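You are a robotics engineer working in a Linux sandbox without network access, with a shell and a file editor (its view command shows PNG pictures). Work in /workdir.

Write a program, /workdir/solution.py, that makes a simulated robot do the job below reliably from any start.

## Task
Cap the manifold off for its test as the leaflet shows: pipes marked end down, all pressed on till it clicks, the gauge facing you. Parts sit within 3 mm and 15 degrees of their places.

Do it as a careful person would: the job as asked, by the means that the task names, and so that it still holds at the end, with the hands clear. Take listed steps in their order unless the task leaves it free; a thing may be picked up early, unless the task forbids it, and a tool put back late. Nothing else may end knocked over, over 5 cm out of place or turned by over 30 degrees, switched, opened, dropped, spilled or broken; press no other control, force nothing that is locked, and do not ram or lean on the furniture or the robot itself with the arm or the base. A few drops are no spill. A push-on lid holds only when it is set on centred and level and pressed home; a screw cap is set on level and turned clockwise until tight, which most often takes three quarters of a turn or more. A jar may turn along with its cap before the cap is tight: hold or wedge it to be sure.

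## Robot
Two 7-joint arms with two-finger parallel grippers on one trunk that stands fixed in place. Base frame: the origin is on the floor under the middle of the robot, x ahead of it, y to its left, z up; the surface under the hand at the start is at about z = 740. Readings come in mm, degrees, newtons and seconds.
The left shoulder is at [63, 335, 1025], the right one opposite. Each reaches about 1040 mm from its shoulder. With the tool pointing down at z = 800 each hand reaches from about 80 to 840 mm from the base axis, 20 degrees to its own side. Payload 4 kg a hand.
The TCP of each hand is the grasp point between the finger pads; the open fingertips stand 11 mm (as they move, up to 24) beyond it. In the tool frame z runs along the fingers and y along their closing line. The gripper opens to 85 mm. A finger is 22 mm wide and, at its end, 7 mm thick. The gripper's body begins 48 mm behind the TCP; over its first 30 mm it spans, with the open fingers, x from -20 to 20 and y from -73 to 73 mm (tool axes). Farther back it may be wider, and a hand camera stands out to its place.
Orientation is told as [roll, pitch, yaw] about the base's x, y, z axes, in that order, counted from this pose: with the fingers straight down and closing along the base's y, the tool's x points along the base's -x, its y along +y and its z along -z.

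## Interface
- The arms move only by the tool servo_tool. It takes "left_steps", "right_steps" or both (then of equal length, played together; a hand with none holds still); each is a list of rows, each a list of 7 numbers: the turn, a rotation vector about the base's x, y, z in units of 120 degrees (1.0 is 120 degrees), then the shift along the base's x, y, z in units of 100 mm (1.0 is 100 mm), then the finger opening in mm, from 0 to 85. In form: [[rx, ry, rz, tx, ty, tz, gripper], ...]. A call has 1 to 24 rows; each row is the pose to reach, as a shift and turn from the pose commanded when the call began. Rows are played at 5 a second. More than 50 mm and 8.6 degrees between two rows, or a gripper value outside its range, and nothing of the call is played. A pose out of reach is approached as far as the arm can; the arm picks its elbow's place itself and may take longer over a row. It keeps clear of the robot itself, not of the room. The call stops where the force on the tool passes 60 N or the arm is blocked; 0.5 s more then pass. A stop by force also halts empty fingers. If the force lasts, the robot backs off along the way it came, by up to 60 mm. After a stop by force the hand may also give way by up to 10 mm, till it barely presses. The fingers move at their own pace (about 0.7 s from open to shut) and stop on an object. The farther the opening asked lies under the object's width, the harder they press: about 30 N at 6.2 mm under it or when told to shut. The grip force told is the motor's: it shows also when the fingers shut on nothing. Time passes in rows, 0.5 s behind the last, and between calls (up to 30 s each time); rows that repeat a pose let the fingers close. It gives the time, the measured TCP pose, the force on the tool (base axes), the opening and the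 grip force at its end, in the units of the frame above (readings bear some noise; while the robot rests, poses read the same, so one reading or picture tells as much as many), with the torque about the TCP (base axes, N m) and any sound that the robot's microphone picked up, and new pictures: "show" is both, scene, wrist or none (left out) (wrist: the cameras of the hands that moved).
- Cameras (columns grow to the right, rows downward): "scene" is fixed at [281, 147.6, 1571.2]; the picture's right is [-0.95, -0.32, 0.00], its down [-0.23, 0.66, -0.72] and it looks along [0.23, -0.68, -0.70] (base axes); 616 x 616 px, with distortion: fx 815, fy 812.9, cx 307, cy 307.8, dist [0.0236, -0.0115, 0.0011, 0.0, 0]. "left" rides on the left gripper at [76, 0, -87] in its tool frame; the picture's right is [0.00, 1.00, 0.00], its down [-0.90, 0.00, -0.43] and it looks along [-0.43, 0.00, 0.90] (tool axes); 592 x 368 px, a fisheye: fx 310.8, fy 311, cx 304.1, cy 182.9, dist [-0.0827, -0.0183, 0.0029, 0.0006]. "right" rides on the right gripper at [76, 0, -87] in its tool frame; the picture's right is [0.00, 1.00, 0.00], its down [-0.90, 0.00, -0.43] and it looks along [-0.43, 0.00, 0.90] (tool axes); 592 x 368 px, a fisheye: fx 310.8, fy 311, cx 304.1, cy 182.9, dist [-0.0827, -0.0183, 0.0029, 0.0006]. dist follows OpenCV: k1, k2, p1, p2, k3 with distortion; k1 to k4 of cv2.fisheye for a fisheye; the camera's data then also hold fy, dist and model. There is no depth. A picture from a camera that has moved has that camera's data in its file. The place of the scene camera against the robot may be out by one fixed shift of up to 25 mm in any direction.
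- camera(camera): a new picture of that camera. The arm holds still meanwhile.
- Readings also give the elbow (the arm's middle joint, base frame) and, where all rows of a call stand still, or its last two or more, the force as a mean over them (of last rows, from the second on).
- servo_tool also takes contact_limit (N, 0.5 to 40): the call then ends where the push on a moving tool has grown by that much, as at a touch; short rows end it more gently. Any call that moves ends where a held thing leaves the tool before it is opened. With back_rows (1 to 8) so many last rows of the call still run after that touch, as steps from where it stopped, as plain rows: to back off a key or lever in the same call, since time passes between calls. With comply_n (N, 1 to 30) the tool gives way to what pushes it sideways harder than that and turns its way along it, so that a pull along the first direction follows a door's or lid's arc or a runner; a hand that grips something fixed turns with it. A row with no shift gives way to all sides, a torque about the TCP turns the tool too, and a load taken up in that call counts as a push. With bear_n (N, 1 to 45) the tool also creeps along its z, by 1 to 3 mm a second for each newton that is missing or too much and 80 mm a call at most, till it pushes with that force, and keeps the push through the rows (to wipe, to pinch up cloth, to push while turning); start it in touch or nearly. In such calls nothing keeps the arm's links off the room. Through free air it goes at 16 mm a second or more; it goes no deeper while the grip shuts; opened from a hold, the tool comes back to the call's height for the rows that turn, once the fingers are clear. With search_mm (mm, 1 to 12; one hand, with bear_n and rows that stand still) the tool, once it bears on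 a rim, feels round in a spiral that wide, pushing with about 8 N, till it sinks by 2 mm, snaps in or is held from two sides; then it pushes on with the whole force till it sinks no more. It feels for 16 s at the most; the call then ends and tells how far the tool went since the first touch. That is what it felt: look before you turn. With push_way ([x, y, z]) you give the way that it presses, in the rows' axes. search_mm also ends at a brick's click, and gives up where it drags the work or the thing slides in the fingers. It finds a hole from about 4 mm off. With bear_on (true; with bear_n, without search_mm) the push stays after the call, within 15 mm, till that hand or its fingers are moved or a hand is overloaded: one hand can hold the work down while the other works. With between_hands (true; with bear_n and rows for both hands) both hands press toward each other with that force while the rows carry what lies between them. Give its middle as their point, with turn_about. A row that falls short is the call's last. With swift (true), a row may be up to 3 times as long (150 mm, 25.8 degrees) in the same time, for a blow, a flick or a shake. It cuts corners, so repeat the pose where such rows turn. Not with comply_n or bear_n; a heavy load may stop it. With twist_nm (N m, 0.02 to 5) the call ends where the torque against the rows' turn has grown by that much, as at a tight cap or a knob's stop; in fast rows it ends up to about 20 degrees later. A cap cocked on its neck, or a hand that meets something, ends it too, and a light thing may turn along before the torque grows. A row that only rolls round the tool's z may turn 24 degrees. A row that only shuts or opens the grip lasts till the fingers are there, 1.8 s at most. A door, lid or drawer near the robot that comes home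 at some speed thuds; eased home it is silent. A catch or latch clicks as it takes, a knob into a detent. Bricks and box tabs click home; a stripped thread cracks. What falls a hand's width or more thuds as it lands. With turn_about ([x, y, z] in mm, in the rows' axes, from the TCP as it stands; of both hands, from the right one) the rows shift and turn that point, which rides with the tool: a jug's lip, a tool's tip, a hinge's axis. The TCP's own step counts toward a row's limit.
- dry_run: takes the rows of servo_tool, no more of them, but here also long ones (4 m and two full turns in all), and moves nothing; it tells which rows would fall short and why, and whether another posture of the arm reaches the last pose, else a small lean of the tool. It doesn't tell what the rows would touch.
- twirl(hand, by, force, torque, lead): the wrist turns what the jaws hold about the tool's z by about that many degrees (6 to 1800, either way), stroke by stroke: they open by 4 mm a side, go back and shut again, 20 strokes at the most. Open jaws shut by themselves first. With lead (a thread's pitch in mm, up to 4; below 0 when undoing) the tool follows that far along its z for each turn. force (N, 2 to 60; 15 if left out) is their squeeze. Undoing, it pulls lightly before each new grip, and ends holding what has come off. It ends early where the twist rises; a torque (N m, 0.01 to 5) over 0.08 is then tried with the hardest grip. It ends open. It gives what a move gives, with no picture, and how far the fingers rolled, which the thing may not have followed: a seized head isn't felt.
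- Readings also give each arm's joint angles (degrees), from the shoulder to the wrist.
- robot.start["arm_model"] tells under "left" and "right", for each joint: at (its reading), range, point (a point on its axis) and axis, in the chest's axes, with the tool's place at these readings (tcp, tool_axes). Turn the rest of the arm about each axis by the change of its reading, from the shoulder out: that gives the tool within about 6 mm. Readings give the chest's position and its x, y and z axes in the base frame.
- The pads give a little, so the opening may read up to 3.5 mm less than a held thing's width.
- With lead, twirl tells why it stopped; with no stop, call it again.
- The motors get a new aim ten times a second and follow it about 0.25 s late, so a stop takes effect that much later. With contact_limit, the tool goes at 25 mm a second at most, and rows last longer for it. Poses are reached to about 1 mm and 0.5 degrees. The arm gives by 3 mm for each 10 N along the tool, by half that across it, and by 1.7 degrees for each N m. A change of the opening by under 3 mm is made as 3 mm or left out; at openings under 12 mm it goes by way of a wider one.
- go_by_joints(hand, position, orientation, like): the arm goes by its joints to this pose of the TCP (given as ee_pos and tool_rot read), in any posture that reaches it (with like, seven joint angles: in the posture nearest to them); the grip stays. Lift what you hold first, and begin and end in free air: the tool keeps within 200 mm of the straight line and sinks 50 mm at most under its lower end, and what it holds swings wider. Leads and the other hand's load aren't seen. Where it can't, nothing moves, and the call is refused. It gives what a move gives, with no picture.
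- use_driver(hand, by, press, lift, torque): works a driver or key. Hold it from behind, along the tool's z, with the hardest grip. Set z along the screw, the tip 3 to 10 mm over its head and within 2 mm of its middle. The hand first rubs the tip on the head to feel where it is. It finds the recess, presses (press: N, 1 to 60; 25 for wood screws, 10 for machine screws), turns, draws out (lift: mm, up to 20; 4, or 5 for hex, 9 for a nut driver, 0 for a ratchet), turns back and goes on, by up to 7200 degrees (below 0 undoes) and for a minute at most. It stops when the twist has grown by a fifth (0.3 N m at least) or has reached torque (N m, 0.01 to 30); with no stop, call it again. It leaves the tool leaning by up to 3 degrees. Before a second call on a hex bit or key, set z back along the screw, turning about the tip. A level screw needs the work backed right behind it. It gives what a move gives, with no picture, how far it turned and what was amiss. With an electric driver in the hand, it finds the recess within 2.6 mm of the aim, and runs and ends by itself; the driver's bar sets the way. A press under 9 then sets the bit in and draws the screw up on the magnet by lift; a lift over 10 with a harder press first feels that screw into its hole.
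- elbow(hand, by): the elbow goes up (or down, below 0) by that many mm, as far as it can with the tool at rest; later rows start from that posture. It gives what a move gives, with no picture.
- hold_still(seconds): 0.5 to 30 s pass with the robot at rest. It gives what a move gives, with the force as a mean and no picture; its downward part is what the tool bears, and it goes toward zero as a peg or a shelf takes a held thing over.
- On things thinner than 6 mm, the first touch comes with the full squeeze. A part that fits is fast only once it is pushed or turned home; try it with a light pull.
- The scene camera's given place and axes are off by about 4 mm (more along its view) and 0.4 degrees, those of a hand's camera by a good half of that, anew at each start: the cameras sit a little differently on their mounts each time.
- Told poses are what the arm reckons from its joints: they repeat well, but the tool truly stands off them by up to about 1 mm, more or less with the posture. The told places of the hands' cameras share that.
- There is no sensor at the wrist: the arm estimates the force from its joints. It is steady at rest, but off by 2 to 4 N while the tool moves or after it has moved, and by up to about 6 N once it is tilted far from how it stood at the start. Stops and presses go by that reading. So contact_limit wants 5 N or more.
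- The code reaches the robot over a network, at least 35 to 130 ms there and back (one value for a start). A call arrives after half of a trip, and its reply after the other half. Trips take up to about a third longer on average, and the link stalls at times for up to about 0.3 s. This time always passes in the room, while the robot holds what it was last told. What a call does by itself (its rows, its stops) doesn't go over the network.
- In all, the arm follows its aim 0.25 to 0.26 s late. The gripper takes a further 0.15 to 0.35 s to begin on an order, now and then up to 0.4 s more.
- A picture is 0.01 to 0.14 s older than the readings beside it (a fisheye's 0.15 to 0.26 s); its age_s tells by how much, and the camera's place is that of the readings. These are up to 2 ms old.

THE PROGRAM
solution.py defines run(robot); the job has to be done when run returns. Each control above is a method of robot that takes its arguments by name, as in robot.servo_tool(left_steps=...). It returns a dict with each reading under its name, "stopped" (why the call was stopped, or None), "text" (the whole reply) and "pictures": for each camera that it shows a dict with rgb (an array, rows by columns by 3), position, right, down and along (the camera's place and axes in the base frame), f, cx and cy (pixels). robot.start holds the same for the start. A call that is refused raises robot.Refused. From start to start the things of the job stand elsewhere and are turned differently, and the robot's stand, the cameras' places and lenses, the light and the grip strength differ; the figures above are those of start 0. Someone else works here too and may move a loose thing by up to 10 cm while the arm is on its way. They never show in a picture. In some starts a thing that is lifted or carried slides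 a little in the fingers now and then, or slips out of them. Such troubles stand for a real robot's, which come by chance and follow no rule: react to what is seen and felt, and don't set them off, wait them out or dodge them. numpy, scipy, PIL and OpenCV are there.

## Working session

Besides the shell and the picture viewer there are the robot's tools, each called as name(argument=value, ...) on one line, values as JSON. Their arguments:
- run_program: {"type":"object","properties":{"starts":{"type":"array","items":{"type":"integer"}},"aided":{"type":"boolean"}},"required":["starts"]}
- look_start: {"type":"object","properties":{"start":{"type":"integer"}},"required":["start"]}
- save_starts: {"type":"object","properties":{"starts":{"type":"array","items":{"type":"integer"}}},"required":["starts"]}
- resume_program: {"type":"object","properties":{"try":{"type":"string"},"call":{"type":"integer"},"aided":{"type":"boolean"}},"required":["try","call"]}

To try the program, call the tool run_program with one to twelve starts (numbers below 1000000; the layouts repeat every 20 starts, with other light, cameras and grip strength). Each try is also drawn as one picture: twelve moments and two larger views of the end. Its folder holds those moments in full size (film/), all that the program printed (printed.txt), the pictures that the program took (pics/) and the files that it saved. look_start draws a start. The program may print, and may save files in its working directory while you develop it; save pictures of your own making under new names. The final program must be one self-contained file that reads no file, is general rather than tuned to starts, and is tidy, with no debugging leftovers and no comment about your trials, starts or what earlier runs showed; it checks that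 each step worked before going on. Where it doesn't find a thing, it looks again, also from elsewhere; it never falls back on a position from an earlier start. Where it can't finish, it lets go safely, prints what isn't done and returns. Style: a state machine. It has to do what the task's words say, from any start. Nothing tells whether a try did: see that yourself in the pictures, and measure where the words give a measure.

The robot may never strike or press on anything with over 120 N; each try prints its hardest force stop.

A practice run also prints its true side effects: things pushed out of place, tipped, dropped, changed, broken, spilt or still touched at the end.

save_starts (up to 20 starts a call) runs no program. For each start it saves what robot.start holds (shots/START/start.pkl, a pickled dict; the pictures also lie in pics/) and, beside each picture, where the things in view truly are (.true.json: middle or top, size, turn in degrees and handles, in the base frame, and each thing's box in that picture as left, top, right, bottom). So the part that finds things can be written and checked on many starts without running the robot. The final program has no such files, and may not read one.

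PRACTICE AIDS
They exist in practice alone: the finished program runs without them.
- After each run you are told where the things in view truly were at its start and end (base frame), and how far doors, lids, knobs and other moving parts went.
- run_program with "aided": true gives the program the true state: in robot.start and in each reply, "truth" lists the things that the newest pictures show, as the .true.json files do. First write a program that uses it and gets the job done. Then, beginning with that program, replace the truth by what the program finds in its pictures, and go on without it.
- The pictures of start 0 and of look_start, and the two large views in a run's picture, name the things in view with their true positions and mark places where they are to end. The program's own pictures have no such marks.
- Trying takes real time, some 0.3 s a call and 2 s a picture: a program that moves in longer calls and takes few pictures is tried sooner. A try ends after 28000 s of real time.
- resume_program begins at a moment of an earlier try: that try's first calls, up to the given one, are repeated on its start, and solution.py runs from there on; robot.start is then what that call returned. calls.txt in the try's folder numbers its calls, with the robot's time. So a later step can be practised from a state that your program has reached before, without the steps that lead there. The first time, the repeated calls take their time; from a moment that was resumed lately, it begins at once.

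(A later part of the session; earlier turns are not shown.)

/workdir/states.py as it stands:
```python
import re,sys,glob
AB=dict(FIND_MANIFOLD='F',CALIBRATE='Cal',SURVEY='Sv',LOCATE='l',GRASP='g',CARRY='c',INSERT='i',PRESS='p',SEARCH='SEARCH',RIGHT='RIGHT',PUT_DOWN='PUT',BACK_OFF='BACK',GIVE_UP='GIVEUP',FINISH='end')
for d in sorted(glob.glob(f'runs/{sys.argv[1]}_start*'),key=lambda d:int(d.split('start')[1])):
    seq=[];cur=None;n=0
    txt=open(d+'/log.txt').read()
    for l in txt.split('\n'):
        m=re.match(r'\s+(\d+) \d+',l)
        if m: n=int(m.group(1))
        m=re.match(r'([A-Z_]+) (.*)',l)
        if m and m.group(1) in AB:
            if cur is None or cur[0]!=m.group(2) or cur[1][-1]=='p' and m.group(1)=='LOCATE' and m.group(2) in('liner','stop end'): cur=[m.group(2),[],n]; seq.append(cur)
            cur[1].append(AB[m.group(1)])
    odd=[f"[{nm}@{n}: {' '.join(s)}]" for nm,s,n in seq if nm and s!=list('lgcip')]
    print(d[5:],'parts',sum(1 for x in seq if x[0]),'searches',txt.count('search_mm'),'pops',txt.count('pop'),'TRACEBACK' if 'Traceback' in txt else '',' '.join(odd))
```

run_program(starts=[15,17,18,19,22,23,26,28,31,34])

```text
start 15: the program ran to its end; ended at 1228 s after 628 calls; force stops 0; side effects: none; picture: runs/017_start15/film.png
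truly, at the start (base frame, mm): white pipe liner middle [507.0, -334.0, 757.0], turned 90.0 degrees; white pipe liner middle [559.0, -334.0, 757.0], turned 90.0 degrees; white pipe liner middle [611.0, -334.0, 757.0], turned 90.0 degrees; white pipe liner middle [663.0, -334.0, 757.0], turned 90.0 degrees; red valve handle middle [420.0, -622.0, 750.0], turned -123.0 degrees; red pipe tail middle [559.0, -286.0, 789.0], turned 90.0 degrees; push-fit stop end middle [483.0, -400.0, 754.0], turned 100.0 degrees; yellow valve handle middle [488.0, -613.0, 750.0], turned -120.0 degrees; yellow pipe tail middle [663.0, -286.0, 789.0], turned 90.0 degrees; push-fit stop end middle [455.0, -448.0, 754.0], turned 75.0 degrees; green valve handle middle [520.0, -799.0, 750.0], turned -106.0 degrees; green pipe tail middle [507.0, -286.0, 789.0], turned 90.0 degrees; push-fit stop end middle [440.0, -538.0, 754.0], turned 75.0 degrees; blue valve handle middle [489.0, -687.0, 750.0], turned -70.0 degrees; blue pipe tail middle [611.0, -286.0, 789.0], turned 90.0 degrees; push-fit stop end middle [504.0, -500.0, 754.0], turned 105.0 degrees
truly, at the end (base frame, mm): white pipe liner middle [633.0, -543.0, 871.0], turned 88.0 degrees; white pipe liner middle [633.0, -598.0, 871.0], turned 88.0 degrees; white pipe liner middle [633.0, -488.0, 871.0], turned 89.0 degrees; red valve handle middle [583.0, -488.0, 812.0], turned -90.0 degrees; red pipe tail middle [633.0, -488.0, 839.0], turned 90.0 degrees; push-fit stop end middle [633.0, -542.0, 874.0], turned 98.0 degrees; yellow valve handle middle [583.0, -543.0, 812.0], turned -90.0 degrees; yellow pipe tail middle [633.0, -543.0, 839.0], turned 90.0 degrees; push-fit stop end middle [634.0, -598.0, 874.0], turned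 75.0 degrees; green valve handle middle [583.0, -598.0, 812.0], turned -89.0 degrees; green pipe tail middle [633.0, -598.0, 839.0], turned 90.0 degrees; push-fit stop end middle [633.0, -653.0, 874.0], turned 75.0 degrees; blue valve handle middle [583.0, -653.0, 812.0], turned -90.0 degrees; blue pipe tail middle [633.0, -653.0, 839.0], turned 90.0 degrees; push-fit stop end middle [504.0, -500.0, 754.0], turned 105.0 degrees; pressure gauge middle [585.0, -765.0, 788.0], turned -90.0 degrees
Not done: stop end, gauge

start 17: the program ran to its end; ended at 1008 s after 547 calls; force stops 2, the hardest at 75 N; side effects: sk reel was pushed out of place; picture: runs/017_start17/film.png
truly, at the start (base frame, mm): white pipe liner middle [507.0, -334.0, 757.0], turned 90.0 degrees; white pipe liner middle [559.0, -334.0, 757.0], turned 90.0 degrees; white pipe liner middle [611.0, -334.0, 757.0], turned 90.0 degrees; white pipe liner middle [663.0, -334.0, 757.0], turned 90.0 degrees; red valve handle middle [507.0, -726.0, 750.0], turned -106.0 degrees; red pipe tail middle [559.0, -286.0, 789.0], turned 90.0 degrees; push-fit stop end middle [447.0, -462.0, 754.0], turned 75.0 degrees; yellow valve handle middle [489.0, -603.0, 750.0], turned -102.0 degrees; yellow pipe tail middle [663.0, -286.0, 789.0], turned 90.0 degrees; push-fit stop end middle [497.0, -395.0, 754.0], turned 101.0 degrees; green valve handle middle [425.0, -744.0, 750.0], turned -53.0 degrees; green pipe tail middle [507.0, -286.0, 789.0], turned 90.0 degrees; push-fit stop end middle [494.0, -442.0, 754.0], turned 80.0 degrees; blue valve handle middle [457.0, -662.0, 750.0], turned -108.0 degrees; blue pipe tail middle [611.0, -286.0, 789.0], turned 90.0 degrees;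 push-fit stop end middle [474.0, -545.0, 754.0], turned 86.0 degrees
truly, at the end (base frame, mm): white pipe liner middle [507.0, -334.0, 757.0], turned 90.0 degrees; white pipe liner middle [633.0, -653.0, 871.0], turned 90.0 degrees; white pipe liner middle [611.0, -334.0, 757.0], turned 90.0 degrees; white pipe liner middle [663.0, -334.0, 757.0], turned 90.0 degrees; red valve handle middle [583.0, -488.0, 812.0], turned -90.0 degrees; red pipe tail middle [633.0, -488.0, 839.0], turned 90.0 degrees; push-fit stop end middle [447.0, -462.0, 754.0], turned 75.0 degrees; yellow valve handle middle [583.0, -543.0, 812.0], turned -90.0 degrees; yellow pipe tail middle [633.0, -543.0, 839.0], turned 90.0 degrees; push-fit stop end middle [497.0, -395.0, 754.0], turned 101.0 degrees; green valve handle middle [583.0, -598.0, 812.0], turned -90.0 degrees; green pipe tail middle [633.0, -598.0, 839.0], turned 90.0 degrees; push-fit stop end middle [494.0, -442.0, 754.0], turned 80.0 degrees; blue valve handle middle [583.0, -653.0, 812.0], turned -90.0 degrees; blue pipe tail middle [633.0, -653.0, 839.0], turned 90.0 degrees; push-fit stop end middle [474.0, -545.0, 754.0], turned 86.0 degrees
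right: The arm has met something, or has not got where it was sent. the pose was not reached
right: The arm has met something, or has not got where it was sent. stopped in row 5 (right hand): the arm was blocked; the commanded pose is now the measured one
back_off: The part has left the fingers. 
right: The arm has met something, or has not got where it was sent. stopped in row 5 (right hand): the arm was blocked; the commanded pose is now the measured one
back_off: The part has left the fingers. 
right: The arm has met something, or has not got where it was sent. the pose was not reached
back_off: The part has left the fingers. 
right: The arm has met something, or has not got where it was sent. stopped in row 5 (right hand): the arm was blocked; the commanded pose is now the measured one
back_off: The part has left the fingers. 
right: The arm has met something, or has not got where it was sent. stopped in row 5 (right hand): the arm was blocked; the commanded pose is now the measured one
back_off: The part has left the fingers. 
right: The arm has met something, or has not got where it was sent. the pose was not reached
back_off: The part has left the fingers. 
right: The arm has met something, or has not got where it was sent. stopped in row 3 (right hand): the force on the tool passed its limit at 71 N (the readings are from after the stop); the commanded pose is now the measured one
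right: The arm has met something, or has not got where it was sent. stopped in row 2 (right hand): the force on the tool passed its limit at 75 N (the readings are from after the stop); the commanded pose is now the measured one
Not done: liner, liner, liner, liner, stop end, stop end, stop end, stop end, gauge
finish: The arm has met something, or has not got where it was sent. out of reach

start 18: the program ran to its end; ended at 928 s after 457 calls; force stops 0; side effects: none; picture: runs/017_start18/film.png
truly, at the start (base frame, mm): white pipe liner middle [507.0, -334.0, 757.0], turned 90.0 degrees; white pipe liner middle [559.0, -334.0, 757.0], turned 90.0 degrees; white pipe liner middle [611.0, -334.0, 757.0], turned 90.0 degrees; white pipe liner middle [663.0, -334.0, 757.0], turned 90.0 degrees; red valve handle middle [387.0, -606.0, 750.0], turned -98.0 degrees; red pipe tail middle [559.0, -286.0, 789.0], turned 90.0 degrees; push-fit stop end middle [461.0, -377.0, 754.0], turned 107.0 degrees; yellow valve handle middle [500.0, -605.0, 750.0], turned -110.0 degrees; yellow pipe tail middle [663.0, -286.0, 789.0], turned 90.0 degrees; push-fit stop end middle [500.0, -436.0, 754.0], turned 124.0 degrees; green valve handle middle [429.0, -657.0, 750.0], turned -88.0 degrees; green pipe tail middle [507.0, -286.0, 789.0], turned 90.0 degrees; push-fit stop end middle [443.0, -534.0, 754.0], turned 119.0 degrees; blue valve handle middle [500.0, -684.0, 750.0], turned -90.0 degrees; blue pipe tail middle [611.0, -286.0, 789.0], turned 90.0 degrees; push-fit stop end middle [495.0, -542.0, 754.0], turned 87.0 degrees
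truly, at the end (base frame, mm): white pipe liner middle [507.0, -334.0, 757.0], turned 90.0 degrees; white pipe liner middle [634.0, -653.0, 871.0], turned 90.0 degrees; white pipe liner middle [611.0, -334.0, 757.0], turned 90.0 degrees; white pipe liner middle [663.0, -334.0, 757.0], turned 90.0 degrees; red valve handle middle [583.0, -488.0, 812.0], turned -91.0 degrees; red pipe tail middle [633.0, -488.0, 839.0], turned 90.0 degrees; push-fit stop end middle [461.0, -377.0, 754.0], turned 107.0 degrees; yellow valve handle middle [583.0, -543.0, 812.0], turned -90.0 degrees; yellow pipe tail middle [633.0, -543.0, 839.0], turned 90.0 degrees; push-fit stop end middle [500.0, -436.0, 754.0], turned 124.0 degrees; green valve handle middle [583.0, -598.0, 812.0], turned -90.0 degrees; green pipe tail middle [633.0, -598.0, 839.0], turned 90.0 degrees; push-fit stop end middle [443.0, -534.0, 754.0], turned 119.0 degrees; blue valve handle middle [583.0, -653.0, 812.0], turned -90.0 degrees; blue pipe tail middle [633.0, -653.0, 839.0], turned 90.0 degrees; push-fit stop end middle [495.0, -542.0, 754.0], turned 87.0 degrees
Not done: liner, liner, liner, liner, stop end, stop end, stop end, stop end, gauge
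finish: The arm has met something, or has not got where it was sent. out of reach

start 19: the program ran to its end; ended at 738 s after 359 calls; force stops 0; side effects: none; picture: runs/017_start19/film.png
truly, at the start (base frame, mm): white pipe liner middle [507.0, -334.0, 757.0], turned 90.0 degrees; white pipe liner middle [559.0, -334.0, 757.0], turned 90.0 degrees; white pipe liner middle [611.0, -334.0, 757.0], turned 90.0 degrees; white pipe liner middle [663.0, -334.0, 757.0], turned 90.0 degrees; red valve handle middle [485.0, -711.0, 750.0], turned -123.0 degrees; red pipe tail middle [559.0, -286.0, 789.0], turned 90.0 degrees; push-fit stop end middle [419.0, -424.0, 754.0], turned 82.0 degrees; yellow valve handle middle [473.0, -624.0, 750.0], turned -79.0 degrees; yellow pipe tail middle [663.0, -286.0, 789.0], turned 90.0 degrees; push-fit stop end middle [421.0, -537.0, 754.0], turned 77.0 degrees; green valve handle middle [480.0, -811.0, 750.0], turned -112.0 degrees; green pipe tail middle [507.0, -286.0, 789.0], turned 90.0 degrees; push-fit stop end middle [502.0, -480.0, 754.0], turned 117.0 degrees; blue valve handle middle [401.0, -588.0, 750.0], turned -105.0 degrees; blue pipe tail middle [611.0, -286.0, 789.0], turned 90.0 degrees; push-fit stop end middle [470.0, -539.0, 754.0], turned 115.0 degrees
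truly, at the end (base frame, mm): white pipe liner middle [507.0, -334.0, 757.0], turned 90.0 degrees; white pipe liner middle [633.0, -653.0, 871.0], turned 90.0 degrees; white pipe liner middle [611.0, -334.0, 757.0], turned 90.0 degrees; white pipe liner middle [663.0, -334.0, 757.0], turned 90.0 degrees; red valve handle middle [583.0, -488.0, 812.0], turned -90.0 degrees; red pipe tail middle [633.0, -488.0, 839.0], turned 90.0 degrees; push-fit stop end middle [419.0, -424.0, 754.0], turned 82.0 degrees; yellow valve handle middle [583.0, -543.0, 812.0], turned -90.0 degrees; yellow pipe tail middle [633.0, -543.0, 839.0], turned 90.0 degrees; push-fit stop end middle [421.0, -537.0, 754.0], turned 77.0 degrees; green valve handle middle [583.0, -598.0, 812.0], turned -90.0 degrees; green pipe tail middle [633.0, -598.0, 839.0], turned 90.0 degrees; push-fit stop end middle [502.0, -480.0, 754.0], turned 117.0 degrees; blue valve handle middle [583.0, -653.0, 812.0], turned -90.0 degrees; blue pipe tail middle [633.0, -653.0, 839.0], turned 90.0 degrees; push-fit stop end middle [470.0, -539.0, 754.0], turned 115.0 degrees
Not done: liner, liner, liner, liner, stop end, stop end, stop end, stop end, gauge
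finish: The arm has met something, or has not got where it was sent. out of reach

start 22: the program ran to its end; ended at 544 s after 312 calls; force stops 0; side effects: none; picture: runs/017_start22/film.png
truly, at the start (base frame, mm): white pipe liner middle [507.0, -334.0, 757.0], turned 90.0 degrees; white pipe liner middle [559.0, -334.0, 757.0], turned 90.0 degrees; white pipe liner middle [611.0, -334.0, 757.0], turned 90.0 degrees; white pipe liner middle [663.0, -334.0, 757.0], turned 90.0 degrees; red valve handle middle [426.0, -643.0, 750.0], turned -73.0 degrees; red pipe tail middle [559.0, -286.0, 789.0], turned 90.0 degrees; push-fit stop end middle [418.0, -473.0, 754.0], turned 124.0 degrees; yellow valve handle middle [508.0, -543.0, 750.0], turned -95.0 degrees; yellow pipe tail middle [663.0, -286.0, 789.0], turned 90.0 degrees; push-fit stop end middle [501.0, -398.0, 754.0], turned 122.0 degrees; green valve handle middle [482.0, -810.0, 750.0], turned -87.0 degrees; green pipe tail middle [507.0, -286.0, 789.0], turned 90.0 degrees; push-fit stop end middle [473.0, -480.0, 754.0], turned 87.0 degrees; blue valve handle middle [395.0, -542.0, 750.0], turned -53.0 degrees; blue pipe tail middle [611.0, -286.0, 789.0], turned 90.0 degrees; push-fit stop end middle [516.0, -478.0, 754.0], turned 96.0 degrees
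truly, at the end (base frame, mm): white pipe liner middle [633.0, -543.0, 871.0], turned 91.0 degrees; red valve handle middle [583.0, -488.0, 812.0], turned -90.0 degrees; red pipe tail middle [633.0, -488.0, 839.0], turned 91.0 degrees; push-fit stop end middle [633.0, -487.0, 874.0], turned 123.0 degrees; yellow valve handle middle [583.0, -543.0, 812.0], turned -90.0 degrees; yellow pipe tail middle [633.0, -543.0, 839.0], turned 90.0 degrees; push-fit stop end middle [634.0, -543.0, 874.0], turned 121.0 degrees; green valve handle middle [583.0, -598.0, 812.0], turned -90.0 degrees; green pipe tail middle [633.0, -598.0, 839.0], turned 91.0 degrees; push-fit stop end middle [634.0, -598.0, 874.0], turned 90.0 degrees; blue valve handle middle [583.0, -653.0, 812.0], turned -90.0 degrees; blue pipe tail middle [633.0, -653.0, 839.0], turned 90.0 degrees; push-fit stop end middle [633.0, -653.0, 873.0], turned 94.0 degrees; pressure gauge middle [583.0, -432.0, 838.0], turned -90.0 degrees; brown abrasive block middle [495.0, 55.0, 755.0], turned -90.0 degrees; red tape spool middle [570.0, 45.0, 754.0], turned -86.0 degrees
The manifold is capped off.

start 23: the program ran to its end; ended at 1446 s after 712 calls; force stops 1, the hardest at 72 N; side effects: none; picture: runs/017_start23/film.png
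truly, at the start (base frame, mm): white pipe liner middle [507.0, -334.0, 757.0], turned 90.0 degrees; white pipe liner middle [559.0, -334.0, 757.0], turned 90.0 degrees; white pipe liner middle [611.0, -334.0, 757.0], turned 90.0 degrees; white pipe liner middle [663.0, -334.0, 757.0], turned 90.0 degrees; red valve handle middle [399.0, -642.0, 750.0], turned -98.0 degrees; red pipe tail middle [559.0, -286.0, 789.0], turned 90.0 degrees; push-fit stop end middle [380.0, -482.0, 754.0], turned 111.0 degrees; yellow valve handle middle [461.0, -619.0, 750.0], turned -102.0 degrees; yellow pipe tail middle [663.0, -286.0, 789.0], turned 90.0 degrees; push-fit stop end middle [478.0, -458.0, 754.0], turned 85.0 degrees; green valve handle middle [509.0, -778.0, 750.0], turned -119.0 degrees; green pipe tail middle [507.0, -286.0, 789.0], turned 90.0 degrees; push-fit stop end middle [426.0, -542.0, 754.0], turned 110.0 degrees; blue valve handle middle [481.0, -710.0, 750.0], turned -62.0 degrees; blue pipe tail middle [611.0, -286.0, 789.0], turned 90.0 degrees; push-fit stop end middle [490.0, -509.0, 754.0], turned 92.0 degrees
truly, at the end (base frame, mm): white pipe liner middle [507.0, -334.0, 757.0], turned 90.0 degrees; white pipe liner middle [559.0, -334.0, 757.0], turned 90.0 degrees; white pipe liner middle [611.0, -334.0, 757.0], turned 90.0 degrees; white pipe liner middle [663.0, -334.0, 757.0], turned 90.0 degrees; red valve handle middle [583.0, -488.0, 812.0], turned -90.0 degrees; red pipe tail middle [559.0, -286.0, 789.0], turned 90.0 degrees; push-fit stop end middle [380.0, -482.0, 754.0], turned 111.0 degrees; yellow valve handle middle [583.0, -543.0, 812.0], turned -90.0 degrees; yellow pipe tail middle [664.0, -304.0, 787.0], turned 90.0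 degrees; push-fit stop end middle [478.0, -458.0, 754.0], turned 85.0 degrees; green valve handle middle [583.0, -598.0, 812.0], turned -90.0 degrees; green pipe tail middle [633.0, -598.0, 839.0], turned 90.0 degrees; push-fit stop end middle [426.0, -542.0, 754.0], turned 110.0 degrees; blue valve handle middle [583.0, -653.0, 812.0], turned -90.0 degrees; blue pipe tail middle [633.0, -653.0, 839.0], turned 90.0 degrees; push-fit stop end middle [490.0, -509.0, 754.0], turned 92.0 degrees
right: The arm has met something, or has not got where it was sent. stopped in row 3 (right hand): the force on the tool passed its limit at 72 N (the readings are from after the stop); the commanded pose is now the measured one
Not done: yellow pipe, red pipe, liner, liner, liner, liner, stop end, stop end, stop end, stop end, gauge

start 26: the program ran to its end; ended at 781 s after 413 calls; force stops 0; side effects: none; picture: runs/017_start26/film.png
truly, at the start (base frame, mm): white pipe liner middle [507.0, -334.0, 757.0], turned 90.0 degrees; white pipe liner middle [559.0, -334.0, 757.0], turned 90.0 degrees; white pipe liner middle [611.0, -334.0, 757.0], turned 90.0 degrees; white pipe liner middle [663.0, -334.0, 757.0], turned 90.0 degrees; red valve handle middle [409.0, -649.0, 750.0], turned -92.0 degrees; red pipe tail middle [559.0, -286.0, 789.0], turned 90.0 degrees; push-fit stop end middle [426.0, -392.0, 754.0], turned 98.0 degrees; yellow valve handle middle [436.0, -564.0, 750.0], turned -114.0 degrees; yellow pipe tail middle [663.0, -286.0, 789.0], turned 90.0 degrees; push-fit stop end middle [460.0, -451.0, 754.0], turned 91.0 degrees; green valve handle middle [438.0, -709.0, 750.0], turned -96.0 degrees; green pipe tail middle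 [507.0, -286.0, 789.0], turned 90.0 degrees; push-fit stop end middle [434.0, -506.0, 754.0], turned 88.0 degrees; blue valve handle middle [488.0, -603.0, 750.0], turned -89.0 degrees; blue pipe tail middle [611.0, -286.0, 789.0], turned 90.0 degrees; push-fit stop end middle [522.0, -529.0, 754.0], turned 90.0 degrees
truly, at the end (base frame, mm): white pipe liner middle [633.0, -543.0, 871.0], turned 87.0 degrees; white pipe liner middle [633.0, -653.0, 871.0], turned 92.0 degrees; red valve handle middle [583.0, -488.0, 812.0], turned -90.0 degrees; red pipe tail middle [633.0, -488.0, 839.0], turned 90.0 degrees; push-fit stop end middle [633.0, -488.0, 874.0], turned 96.0 degrees; yellow valve handle middle [583.0, -543.0, 812.0], turned -90.0 degrees; yellow pipe tail middle [633.0, -543.0, 839.0], turned 90.0 degrees; push-fit stop end middle [633.0, -543.0, 874.0], turned 88.0 degrees; green valve handle middle [583.0, -598.0, 812.0], turned -90.0 degrees; green pipe tail middle [633.0, -598.0, 839.0], turned 90.0 degrees; push-fit stop end middle [633.0, -598.0, 874.0], turned 89.0 degrees; blue valve handle middle [583.0, -653.0, 812.0], turned -90.0 degrees; blue pipe tail middle [633.0, -653.0, 839.0], turned 90.0 degrees; push-fit stop end middle [633.0, -653.0, 874.0], turned 90.0 degrees; pressure gauge middle [583.0, -432.0, 838.0], turned -90.0 degrees; brown abrasive block middle [495.0, 55.0, 755.0], turned -90.0 degrees
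The manifold is capped off.

start 28: the program ran to its end; ended at 661 s after 368 calls; force stops 0; side effects: none; picture: runs/017_start28/film.png
truly, at the start (base frame, mm): white pipe liner middle [507.0, -334.0, 757.0], turned 90.0 degrees; white pipe liner middle [559.0, -334.0, 757.0], turned 90.0 degrees; white pipe liner middle [611.0, -334.0, 757.0], turned 90.0 degrees; white pipe liner middle [663.0, -334.0, 757.0], turned 90.0 degrees; red valve handle middle [413.0, -622.0, 750.0], turned -126.0 degrees; red pipe tail middle [559.0, -286.0, 789.0], turned 90.0 degrees; push-fit stop end middle [496.0, -406.0, 754.0], turned 94.0 degrees; yellow valve handle middle [493.0, -621.0, 750.0], turned -92.0 degrees; yellow pipe tail middle [663.0, -286.0, 789.0], turned 90.0 degrees; push-fit stop end middle [429.0, -517.0, 754.0], turned 82.0 degrees; green valve handle middle [579.0, -831.0, 750.0], turned -93.0 degrees; green pipe tail middle [507.0, -286.0, 789.0], turned 90.0 degrees; push-fit stop end middle [512.0, -461.0, 754.0], turned 68.0 degrees; blue valve handle middle [510.0, -682.0, 750.0], turned -85.0 degrees; blue pipe tail middle [611.0, -286.0, 789.0], turned 90.0 degrees; push-fit stop end middle [451.0, -560.0, 754.0], turned 91.0 degrees
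truly, at the end (base frame, mm): white pipe liner middle [633.0, -543.0, 871.0], turned 94.0 degrees; white pipe liner middle [633.0, -653.0, 871.0], turned 98.0 degrees; white pipe liner middle [633.0, -598.0, 871.0], turned 88.0 degrees; red valve handle middle [583.0, -488.0, 812.0], turned -90.0 degrees; red pipe tail middle [633.0, -488.0, 839.0], turned 90.0 degrees; push-fit stop end middle [633.0, -488.0, 873.0], turned 91.0 degrees; yellow valve handle middle [583.0, -543.0, 812.0], turned -90.0 degrees; yellow pipe tail middle [633.0, -543.0, 839.0], turned 89.0 degrees; push-fit stop end middle [633.0, -543.0, 873.0], turned 90.0 degrees; green valve handle middle [583.0, -598.0, 812.0], turned 90.0 degrees; green pipe tail middle [633.0, -598.0, 839.0], turned 90.0 degrees; push-fit stop end middle [634.0, -653.0, 873.0], turned 66.0 degrees; blue valve handle middle [583.0, -653.0, 812.0], turned -90.0 degrees; blue pipe tail middle [634.0, -653.0, 839.0], turned 90.0 degrees; push-fit stop end middle [633.0, -598.0, 873.0], turned 91.0 degrees; pressure gauge middle [583.0, -432.0, 838.0], turned -91.0 degrees
carry: The part has left the fingers. 
The manifold is capped off.

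start 31: the program ran to its end; ended at 833 s after 410 calls; force stops 0; side effects: none; picture: runs/017_start31/film.png
truly, at the start (base frame, mm): white pipe liner middle [507.0, -334.0, 757.0], turned 90.0 degrees; white pipe liner middle [559.0, -334.0, 757.0], turned 90.0 degrees; white pipe liner middle [611.0, -334.0, 757.0], turned 90.0 degrees; white pipe liner middle [663.0, -334.0, 757.0], turned 90.0 degrees; red valve handle middle [361.0, -596.0, 750.0], turned -131.0 degrees; red pipe tail middle [559.0, -286.0, 789.0], turned 90.0 degrees; push-fit stop end middle [442.0, -398.0, 754.0], turned 69.0 degrees; yellow valve handle middle [513.0, -562.0, 750.0], turned -99.0 degrees; yellow pipe tail middle [663.0, -286.0, 789.0], turned 90.0 degrees; push-fit stop end middle [436.0, -552.0, 754.0], turned 100.0 degrees; green valve handle middle [501.0, -754.0, 750.0], turned -113.0 degrees; green pipe tail middle [507.0, -286.0, 789.0], turned 90.0 degrees; push-fit stop end middle [515.0, -437.0, 754.0], turned 83.0 degrees; blue valve handle middle [463.0, -684.0, 750.0], turned -100.0 degrees; blue pipe tail middle [611.0, -286.0, 789.0], turned 90.0 degrees; push-fit stop end middle [461.0, -502.0, 754.0], turned 108.0 degrees
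truly, at the end (base frame, mm): white pipe liner middle [507.0, -334.0, 757.0], turned 90.0 degrees; white pipe liner middle [634.0, -653.0, 871.0], turned 90.0 degrees; white pipe liner middle [634.0, -597.0, 871.0], turned 89.0 degrees; white pipe liner middle [663.0, -334.0, 757.0], turned 90.0 degrees; red valve handle middle [583.0, -488.0, 812.0], turned -90.0 degrees; red pipe tail middle [633.0, -488.0, 839.0], turned 90.0 degrees; push-fit stop end middle [442.0, -398.0, 754.0], turned 69.0 degrees; yellow valve handle middle [583.0, -543.0, 812.0], turned -90.0 degrees; yellow pipe tail middle [633.0, -543.0, 839.0], turned 90.0 degrees; push-fit stop end middle [436.0, -552.0, 754.0], turned 100.0 degrees; green valve handle middle [583.0, -598.0, 812.0], turned -90.0 degrees; green pipe tail middle [633.0, -598.0, 839.0], turned 90.0 degrees; push-fit stop end middle [515.0, -437.0, 754.0], turned 83.0 degrees; blue valve handle middle [583.0, -653.0, 812.0], turned -90.0 degrees; blue pipe tail middle [633.0, -653.0, 839.0], turned 90.0 degrees; push-fit stop end middle [461.0, -502.0, 754.0], turned 108.0 degrees
Not done: liner, liner, liner, stop end, stop end, stop end, stop end, gauge
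finish: The arm has met something, or has not got where it was sent. out of reach

start 34: the program ran to its end; ended at 976 s after 521 calls; force stops 0; side effects: none; picture: runs/017_start34/film.png
truly, at the start (base frame, mm): white pipe liner middle [507.0, -334.0, 757.0], turned 90.0 degrees; white pipe liner middle [559.0, -334.0, 757.0], turned 90.0 degrees; white pipe liner middle [611.0, -334.0, 757.0], turned 90.0 degrees; white pipe liner middle [663.0, -334.0, 757.0], turned 90.0 degrees; red valve handle middle [429.0, -704.0, 750.0], turned -135.0 degrees; red pipe tail middle [559.0, -286.0, 789.0], turned 90.0 degrees; push-fit stop end middle [399.0, -502.0, 754.0], turned 75.0 degrees; yellow valve handle middle [428.0, -574.0, 750.0], turned -75.0 degrees; yellow pipe tail middle [663.0, -286.0, 789.0], turned 90.0 degrees; push-fit stop end middle [466.0, -434.0, 754.0], turned 101.0 degrees; green valve handle middle [432.0, -760.0, 750.0], turned -78.0 degrees; green pipe tail middle [507.0, -286.0, 789.0], turned 90.0 degrees; push-fit stop end middle [497.0, -509.0, 754.0], turned 66.0 degrees; blue valve handle middle [502.0, -655.0, 750.0], turned -85.0 degrees; blue pipe tail middle [611.0, -286.0, 789.0], turned 90.0 degrees; push-fit stop end middle [508.0, -564.0, 754.0], turned 110.0 degrees
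truly, at the end (base frame, mm): white pipe liner middle [507.0, -334.0, 757.0], turned 90.0 degrees; white pipe liner middle [559.0, -334.0, 757.0], turned 90.0 degrees; white pipe liner middle [611.0, -334.0, 757.0], turned 90.0 degrees; white pipe liner middle [663.0, -334.0, 757.0], turned 90.0 degrees; red valve handle middle [583.0, -488.0, 812.0], turned -90.0 degrees; red pipe tail middle [559.0, -286.0, 789.0], turned 90.0 degrees; push-fit stop end middle [399.0, -502.0, 754.0], turned 75.0 degrees; yellow valve handle middle [583.0, -543.0, 812.0], turned -90.0 degrees; yellow pipe tail middle [698.0, -282.0, 758.0], turned 96.0 degrees; push-fit stop end middle [466.0, -434.0, 754.0], turned 101.0 degrees; green valve handle middle [583.0, -598.0, 812.0], turned -90.0 degrees; green pipe tail middle [633.0, -598.0, 839.0], turned 90.0 degrees; push-fit stop end middle [497.0, -509.0, 754.0], turned 66.0 degrees; blue valve handle middle [583.0, -653.0, 812.0], turned -90.0 degrees; blue pipe tail middle [633.0, -653.0, 839.0], turned 90.0 degrees; push-fit stop end middle [508.0, -564.0, 754.0], turned 110.0 degrees
Not done: yellow pipe, red pipe, liner, liner, liner, liner, stop end, stop end, stop end, stop end, gauge
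```

```bash
cd /workdir; python3 states.py 017 | cut -c1-260; for s in 18 19 31 17; do echo == $s; grep -n -m1 -B14 -A12 "not done" runs/017_start$s/log.txt | cut -c1-200; done
```

```text
017_start15 parts 16 searches 0 pops 0  [red handle@74: l g l l g c i p] [stop end@283: l g RIGHT l g RIGHT l g RIGHT l SEARCH l SEARCH l SEARCH l SEARCH SEARCH l SEARCH l SEARCH l SEARCH l SEARCH GIVEUP end]
017_start17 parts 10 searches 0 pops 0  [liner@164: l g RIGHT l SEARCH l SEARCH l SEARCH l SEARCH l SEARCH l SEARCH l SEARCH l SEARCH l SEARCH l SEARCH l SEARCH l SEARCH l SEARCH l SEARCH l SEARCH l g RIGHT l SEARCH l SEARCH l g RIGHT BACK l g RIGHT BACK BACK 
017_start18 parts 10 searches 2 pops 0  [liner@194: l SEARCH l SEARCH l SEARCH l SEARCH l SEARCH l l SEARCH l SEARCH l SEARCH l SEARCH l SEARCH l SEARCH l SEARCH l SEARCH l SEARCH l SEARCH l SEARCH l SEARCH l SEARCH l l g RIGHT l g RIGHT l g RIGHT GIVEUP end]
017_start19 parts 10 searches 0 pops 0  [yellow handle@57: l l g c i p] [liner@176: l SEARCH l SEARCH l SEARCH l SEARCH l SEARCH l SEARCH l SEARCH l SEARCH l SEARCH l SEARCH l SEARCH l SEARCH l SEARCH l g RIGHT l g RIGHT l g RIGHT l g RIGHT GIVEUP end]
017_start22 parts 17 searches 1 pops 2  
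017_start23 parts 7 searches 0 pops 0  [yellow pipe@121: l SEARCH l SEARCH l SEARCH l g RIGHT BACK l g RIGHT l SEARCH l SEARCH l SEARCH l SEARCH l SEARCH l SEARCH l SEARCH l SEARCH l SEARCH l SEARCH l SEARCH l SEARCH l SEARCH l g RIGHT l SEARCH l SEARCH l SEAR
017_start26 parts 17 searches 0 pops 0  [yellow handle@57: l l g RIGHT l g l g l g RIGHT l g l g RIGHT l l g c i p]
017_start28 parts 17 searches 3 pops 3  [green handle@40: l g RIGHT PUT l g c i p] [stop end@287: l g c BACK SEARCH l g c i p]
017_start31 parts 11 searches 1 pops 0  [liner@185: l SEARCH l SEARCH l SEARCH l SEARCH l SEARCH l l SEARCH l SEARCH l SEARCH l SEARCH l SEARCH l SEARCH l SEARCH l SEARCH l SEARCH l SEARCH l SEARCH l SEARCH l l g RIGHT l g RIGHT l g RIGHT GIVEUP end]
017_start34 parts 7 searches 1 pops 0  [yellow pipe@124: l SEARCH l SEARCH l SEARCH l SEARCH l g RIGHT l SEARCH l SEARCH l SEARCH l SEARCH l SEARCH l SEARCH l SEARCH SEARCH l SEARCH l SEARCH l SEARCH l SEARCH l SEARCH l SEARCH l SEARCH GIVEUP end]
== 18
256-INSERT liner
257-    184 4  [631.8, -652.6, 932.0] [0.1, 0.0, -0.1] F [1.0, 0.0, -1.0] w 14.8 t 319.3  
258-    185 4  [631.8, -652.6, 932.0] [0.1, 0.0, -0.1] F [1.0, 0.0, -1.0] w 14.8 t 320.7  
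259-    186 6 contact_limit=9 [631.9, -652.6, 908.2] [0.0, 0.0, 0.0] F [1.0, -2.0, 1.0] w 14.8 t 322.4  
260-    187 2  [631.9, -652.6, 908.1] [0.1, 0.0, 0.0] F [1.0, -1.0, 1.0] w 27.7 t 323.8  
261-    188 2  [631.5, -653.1, 930.1] [0.0, 0.0, -0.1] F [-1.0, -0.0, 0.0] w 27.7 t 324.7  
262-PRESS liner
263-    189 2  [631.4, -653.1, 929.8] [0.0, 0.0, -0.1] F [-0.0, -0.0, 1.0] w 0.0 t 326.1  
264-    190 4  [632.9, -652.5, 930.1] [0.0, 0.0, -0.1] F [-0.0, 1.0, 1.0] w 0.0 t 327.4  
265-    191 4  [632.9, -652.5, 930.2] [0.0, 0.0, -0.1] F [-0.0, 1.0, 1.0] w 0.0 t 328.8  
266-    192 9 contact_limit=8 [633.4, -653.1, 906.7] [0.0, 0.0, -0.1] F [-0.0, 1.0, 2.0] w 0.0 t 331.3 stopped in row 9 (right hand): the force on the tool changed by as muc 
267-    193 7 bear_n=36 [633.8, -653.0, 905.9] [-0.5, -0.8, 0.0] F [-9.0, 3.0, 35.0] w 0.0 t 333.3  
268-    194 7 show=wrist [632.9, -652.5, 928.3] [0.0, 0.0, -0.1] F [-1.0, 0.0, 0.0] w 0.0 t 335.3  
269-  TRUTH []
270:  not done 8 8
271-LOCATE liner
272-    196 7 show=wrist [664.8, -642.1, 964.1] [-0.2, 0.0, -0.1] F [0.0, 0.0, -0.0] w 85.1 t 337.4  
273-    198 7 show=wrist [588.8, -651.6, 964.7] [-0.2, 0.0, -0.1] F [0.0, -1.0, 1.0] w 85.1 t 339.8  
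274-    200 17 show=wrist [632.1, -695.0, 964.1] [0.2, -0.1, 90.0] F [2.0, -1.0, 0.0] w 85.1 t 344.0  
275-    202 21 show=wrist [596.5, -627.9, 964.2] [0.3, 0.2, -33.9] F [0.0, -1.0, 0.0] w 85.1 t 349.1  
276-  agree examine [0.06, 0.0, 0.0] [645.7, -652.4, 751.7]
277-  TRUTH []
278-  at [632.9, -652.6, 881.1] lean 0.0 hd -0.0 -> search
279-  cpu 4.6
280-SEARCH liner
281-  at [632.9, -652.6, 881.1] lean 0.0 hd 0.1 -> locate
282-LOCATE liner
== 19
240-CARRY liner
241-    168 18  [632.4, -653.5, 932.6] [-0.2, 0.1, -0.2] F [-0.0, 0.0, 1.0] w 14.8 t 315.1  
242-  in hand [-0.5, 0.0, 27.3]
243-INSERT liner
244-    169 6 contact_limit=9 [631.9, -652.6, 908.5] [-0.1, 0.1, -0.2] F [0.0, -1.0, 2.0] w 14.8 t 316.9  
245-    170 2  [631.9, -652.7, 908.6] [-0.2, 0.1, -0.2] F [0.0, -1.0, 2.0] w 27.7 t 318.3  
246-    171 2  [631.9, -653.3, 931.2] [-0.2, 0.1, -0.2] F [0.0, -1.0, -1.0] w 27.7 t 319.3  
247-PRESS liner
248-    172 2  [631.8, -653.2, 930.3] [-0.2, 0.1, 0.3] F [0.0, -0.0, -0.0] w 0.0 t 320.8  
249-    173 4  [632.7, -652.5, 930.0] [-0.2, 0.1, 0.3] F [-0.0, -1.0, 0.0] w 0.0 t 322.2  
250-    174 9 contact_limit=8 [632.5, -652.6, 906.4] [-0.2, 0.1, 0.3] F [0.0, -1.0, 2.0] w 0.0 t 324.8 stopped in row 9 (right hand): the force on the tool changed by as muc 
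251-    175 7 bear_n=36 [633.3, -652.9, 905.7] [-0.6, -0.7, 0.4] F [-8.0, 4.0, 35.0] w 0.0 t 326.8  
252-    176 7 show=wrist [632.4, -653.4, 928.3] [-0.2, 0.1, 0.3] F [0.0, 0.0, -1.0] w 0.0 t 328.8  
253-  TRUTH []
254:  not done 8 8
255-LOCATE liner
256-    178 7 show=wrist [665.7, -643.2, 964.0] [-0.4, 0.0, -0.1] F [0.0, -1.0, -0.0] w 85.1 t 331.1  
257-    180 7 show=wrist [589.3, -652.6, 964.2] [-0.2, -0.1, -0.1] F [1.0, -0.0, -0.0] w 85.1 t 333.7  
258-    182 17 show=wrist [631.7, -695.3, 964.2] [-0.1, 0.2, 90.0] F [-2.0, -0.0, 2.0] w 85.1 t 338.1  
259-    184 21 show=wrist [596.4, -629.3, 964.2] [0.2, 0.1, -33.8] F [0.0, -1.0, -1.0] w 85.1 t 343.3  
260-  agree examine [0.0, 0.0, 1.0] [633.3, -655.8, 871.9]
261-  TRUTH []
262-  at [632.3, -652.6, 881.2] lean 0.1 hd -0.2 -> search
263-  cpu 4.8
264-SEARCH liner
265-  at [632.3, -652.6, 881.2] lean 0.0 hd 0.0 -> locate
266-LOCATE liner
== 31
256-  in hand [0.1, 0.0, 26.5]
257-CARRY liner
258-    178 17  [633.7, -597.4, 931.6] [0.0, 0.1, -0.2] F [-1.0, 2.0, 0.0] w 14.9 t 318.1  
259-  in hand [0.1, 0.0, 26.5]
260-INSERT liner
261-    179 6 contact_limit=9 [633.6, -597.5, 907.5] [0.1, 0.2, -0.1] F [-1.0, 0.0, -0.0] w 14.9 t 319.8  
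262-    180 2  [633.7, -597.5, 907.5] [0.1, 0.2, -0.1] F [-1.0, 0.0, -0.0] w 27.5 t 321.2  
263-    181 2  [633.4, -597.5, 930.7] [0.0, 0.1, -0.2] F [-0.0, 1.0, -3.0] w 27.5 t 322.2  
264-PRESS liner
265-    182 2  [633.5, -597.4, 930.5] [0.0, 0.1, -0.2] F [-0.0, 2.0, -3.0] w 0.0 t 323.7  
266-    183 9 contact_limit=8 [633.9, -597.7, 906.6] [0.0, 0.1, -0.1] F [-0.0, 1.0, 1.0] w 0.0 t 326.1 stopped in row 9 (right hand): the force on the tool changed by as muc 
267-    184 7 bear_n=36 [634.3, -598.2, 905.8] [-0.4, -0.6, -0.2] F [-10.0, 6.0, 35.0] w 0.0 t 328.1  
268-    185 7 show=wrist [633.3, -597.6, 928.3] [0.0, 0.1, -0.2] F [-0.0, 2.0, -0.0] w 0.0 t 330.1  
269-  TRUTH []
270:  not done 8 8
271-LOCATE liner
272-    187 7 show=wrist [685.8, -597.3, 964.0] [0.1, 0.0, -0.1] F [1.0, 1.0, 0.0] w 85.3 t 332.4  
273-    189 8 show=wrist [590.5, -597.1, 964.2] [0.1, 0.0, -0.1] F [-1.0, 2.0, -1.0] w 85.3 t 334.9  
274-    191 17 show=wrist [634.0, -640.1, 964.0] [0.2, 0.3, 89.9] F [1.0, 2.0, -0.0] w 85.3 t 339.2  
275-    193 17 show=wrist [676.8, -596.6, 963.8] [0.2, -0.1, 179.8] F [-0.0, 1.0, 0.0] w 85.3 t 343.4  
276-  agree examine [0.0, 0.0, 1.0] [638.8, -597.4, 757.9]
277-  TRUTH []
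278-  at [633.4, -597.5, 881.0] lean 0.2 hd -0.1 -> search
279-  cpu 4.8
280-SEARCH liner
281-  at [633.4, -597.5, 881.0] lean 0.0 hd 0.0 -> locate
282-LOCATE liner
== 17
226-  in hand [-0.3, 0.0, 26.8]
227-CARRY liner
228-    157 18  [631.8, -654.2, 932.3] [0.0, 0.1, 0.0] F [-0.0, 1.0, -0.0] w 14.8 t 279.8  
229-  in hand [-0.3, 0.0, 26.8]
230-INSERT liner
231-    158 6 contact_limit=9 [632.1, -653.8, 908.0] [0.0, 0.1, 0.0] F [-0.0, -0.0, -0.0] w 14.8 t 281.6  
232-    159 2  [631.9, -653.8, 908.5] [0.0, 0.1, 0.0] F [-1.0, -0.0, -1.0] w 27.6 t 283.0  
233-    160 2  [631.7, -653.6, 930.8] [0.0, 0.1, 0.0] F [-0.0, -0.0, -1.0] w 27.6 t 284.0  
234-PRESS liner
235-    161 2  [631.8, -653.5, 930.7] [0.0, 0.1, 0.0] F [-0.0, -0.0, -1.0] w 0.0 t 285.6  
236-    162 9 contact_limit=8 [632.6, -653.7, 907.0] [0.0, 0.1, 0.0] F [-1.0, -1.0, -0.0] w 0.0 t 288.1 stopped in row 9 (right hand): the force on the tool changed by as muc 
237-    163 7 bear_n=36 [632.8, -654.1, 906.2] [-0.5, -0.8, 0.0] F [-8.0, 3.0, 34.0] w 0.0 t 290.0  
238-    164 7 show=wrist [632.4, -653.6, 928.3] [0.0, 0.1, 0.0] F [-1.0, -1.0, -1.0] w 0.0 t 292.0  
239-  TRUTH []
240:  not done 8 8
241-LOCATE liner
242-    166 7 show=wrist [665.7, -643.9, 963.7] [-0.2, 0.1, 0.1] F [-1.0, -1.0, -1.0] w 85.2 t 294.2  
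243-    168 7 show=wrist [589.1, -653.5, 963.8] [-0.2, 0.1, 0.1] F [-1.0, -1.0, -1.0] w 85.2 t 296.6  
244-    170 17 show=wrist [631.8, -696.7, 963.7] [0.3, 0.0, 89.8] F [-1.0, 1.0, -2.0] w 85.2 t 300.9  
245-    172 21 show=wrist [596.3, -629.6, 964.1] [-0.2, 0.0, -34.0] F [-0.0, 0.0, -1.0] w 85.2 t 306.1  
246-  agree examine [1.0, 0.5, 0.01] [638.3, -653.6, 889.5]
247-  TRUTH []
248-  at [638.3, -653.6, 889.5] lean 143.2 hd 3.0 -> grasp
249-  cpu 4.6
250-GRASP liner
251-RIGHT liner
252-    174 7  [640.8, -654.2, 953.2] [0.6, 0.1, 2.4] F [-2.0, -1.0, -0.0] w 22.8 t 314.3  
```

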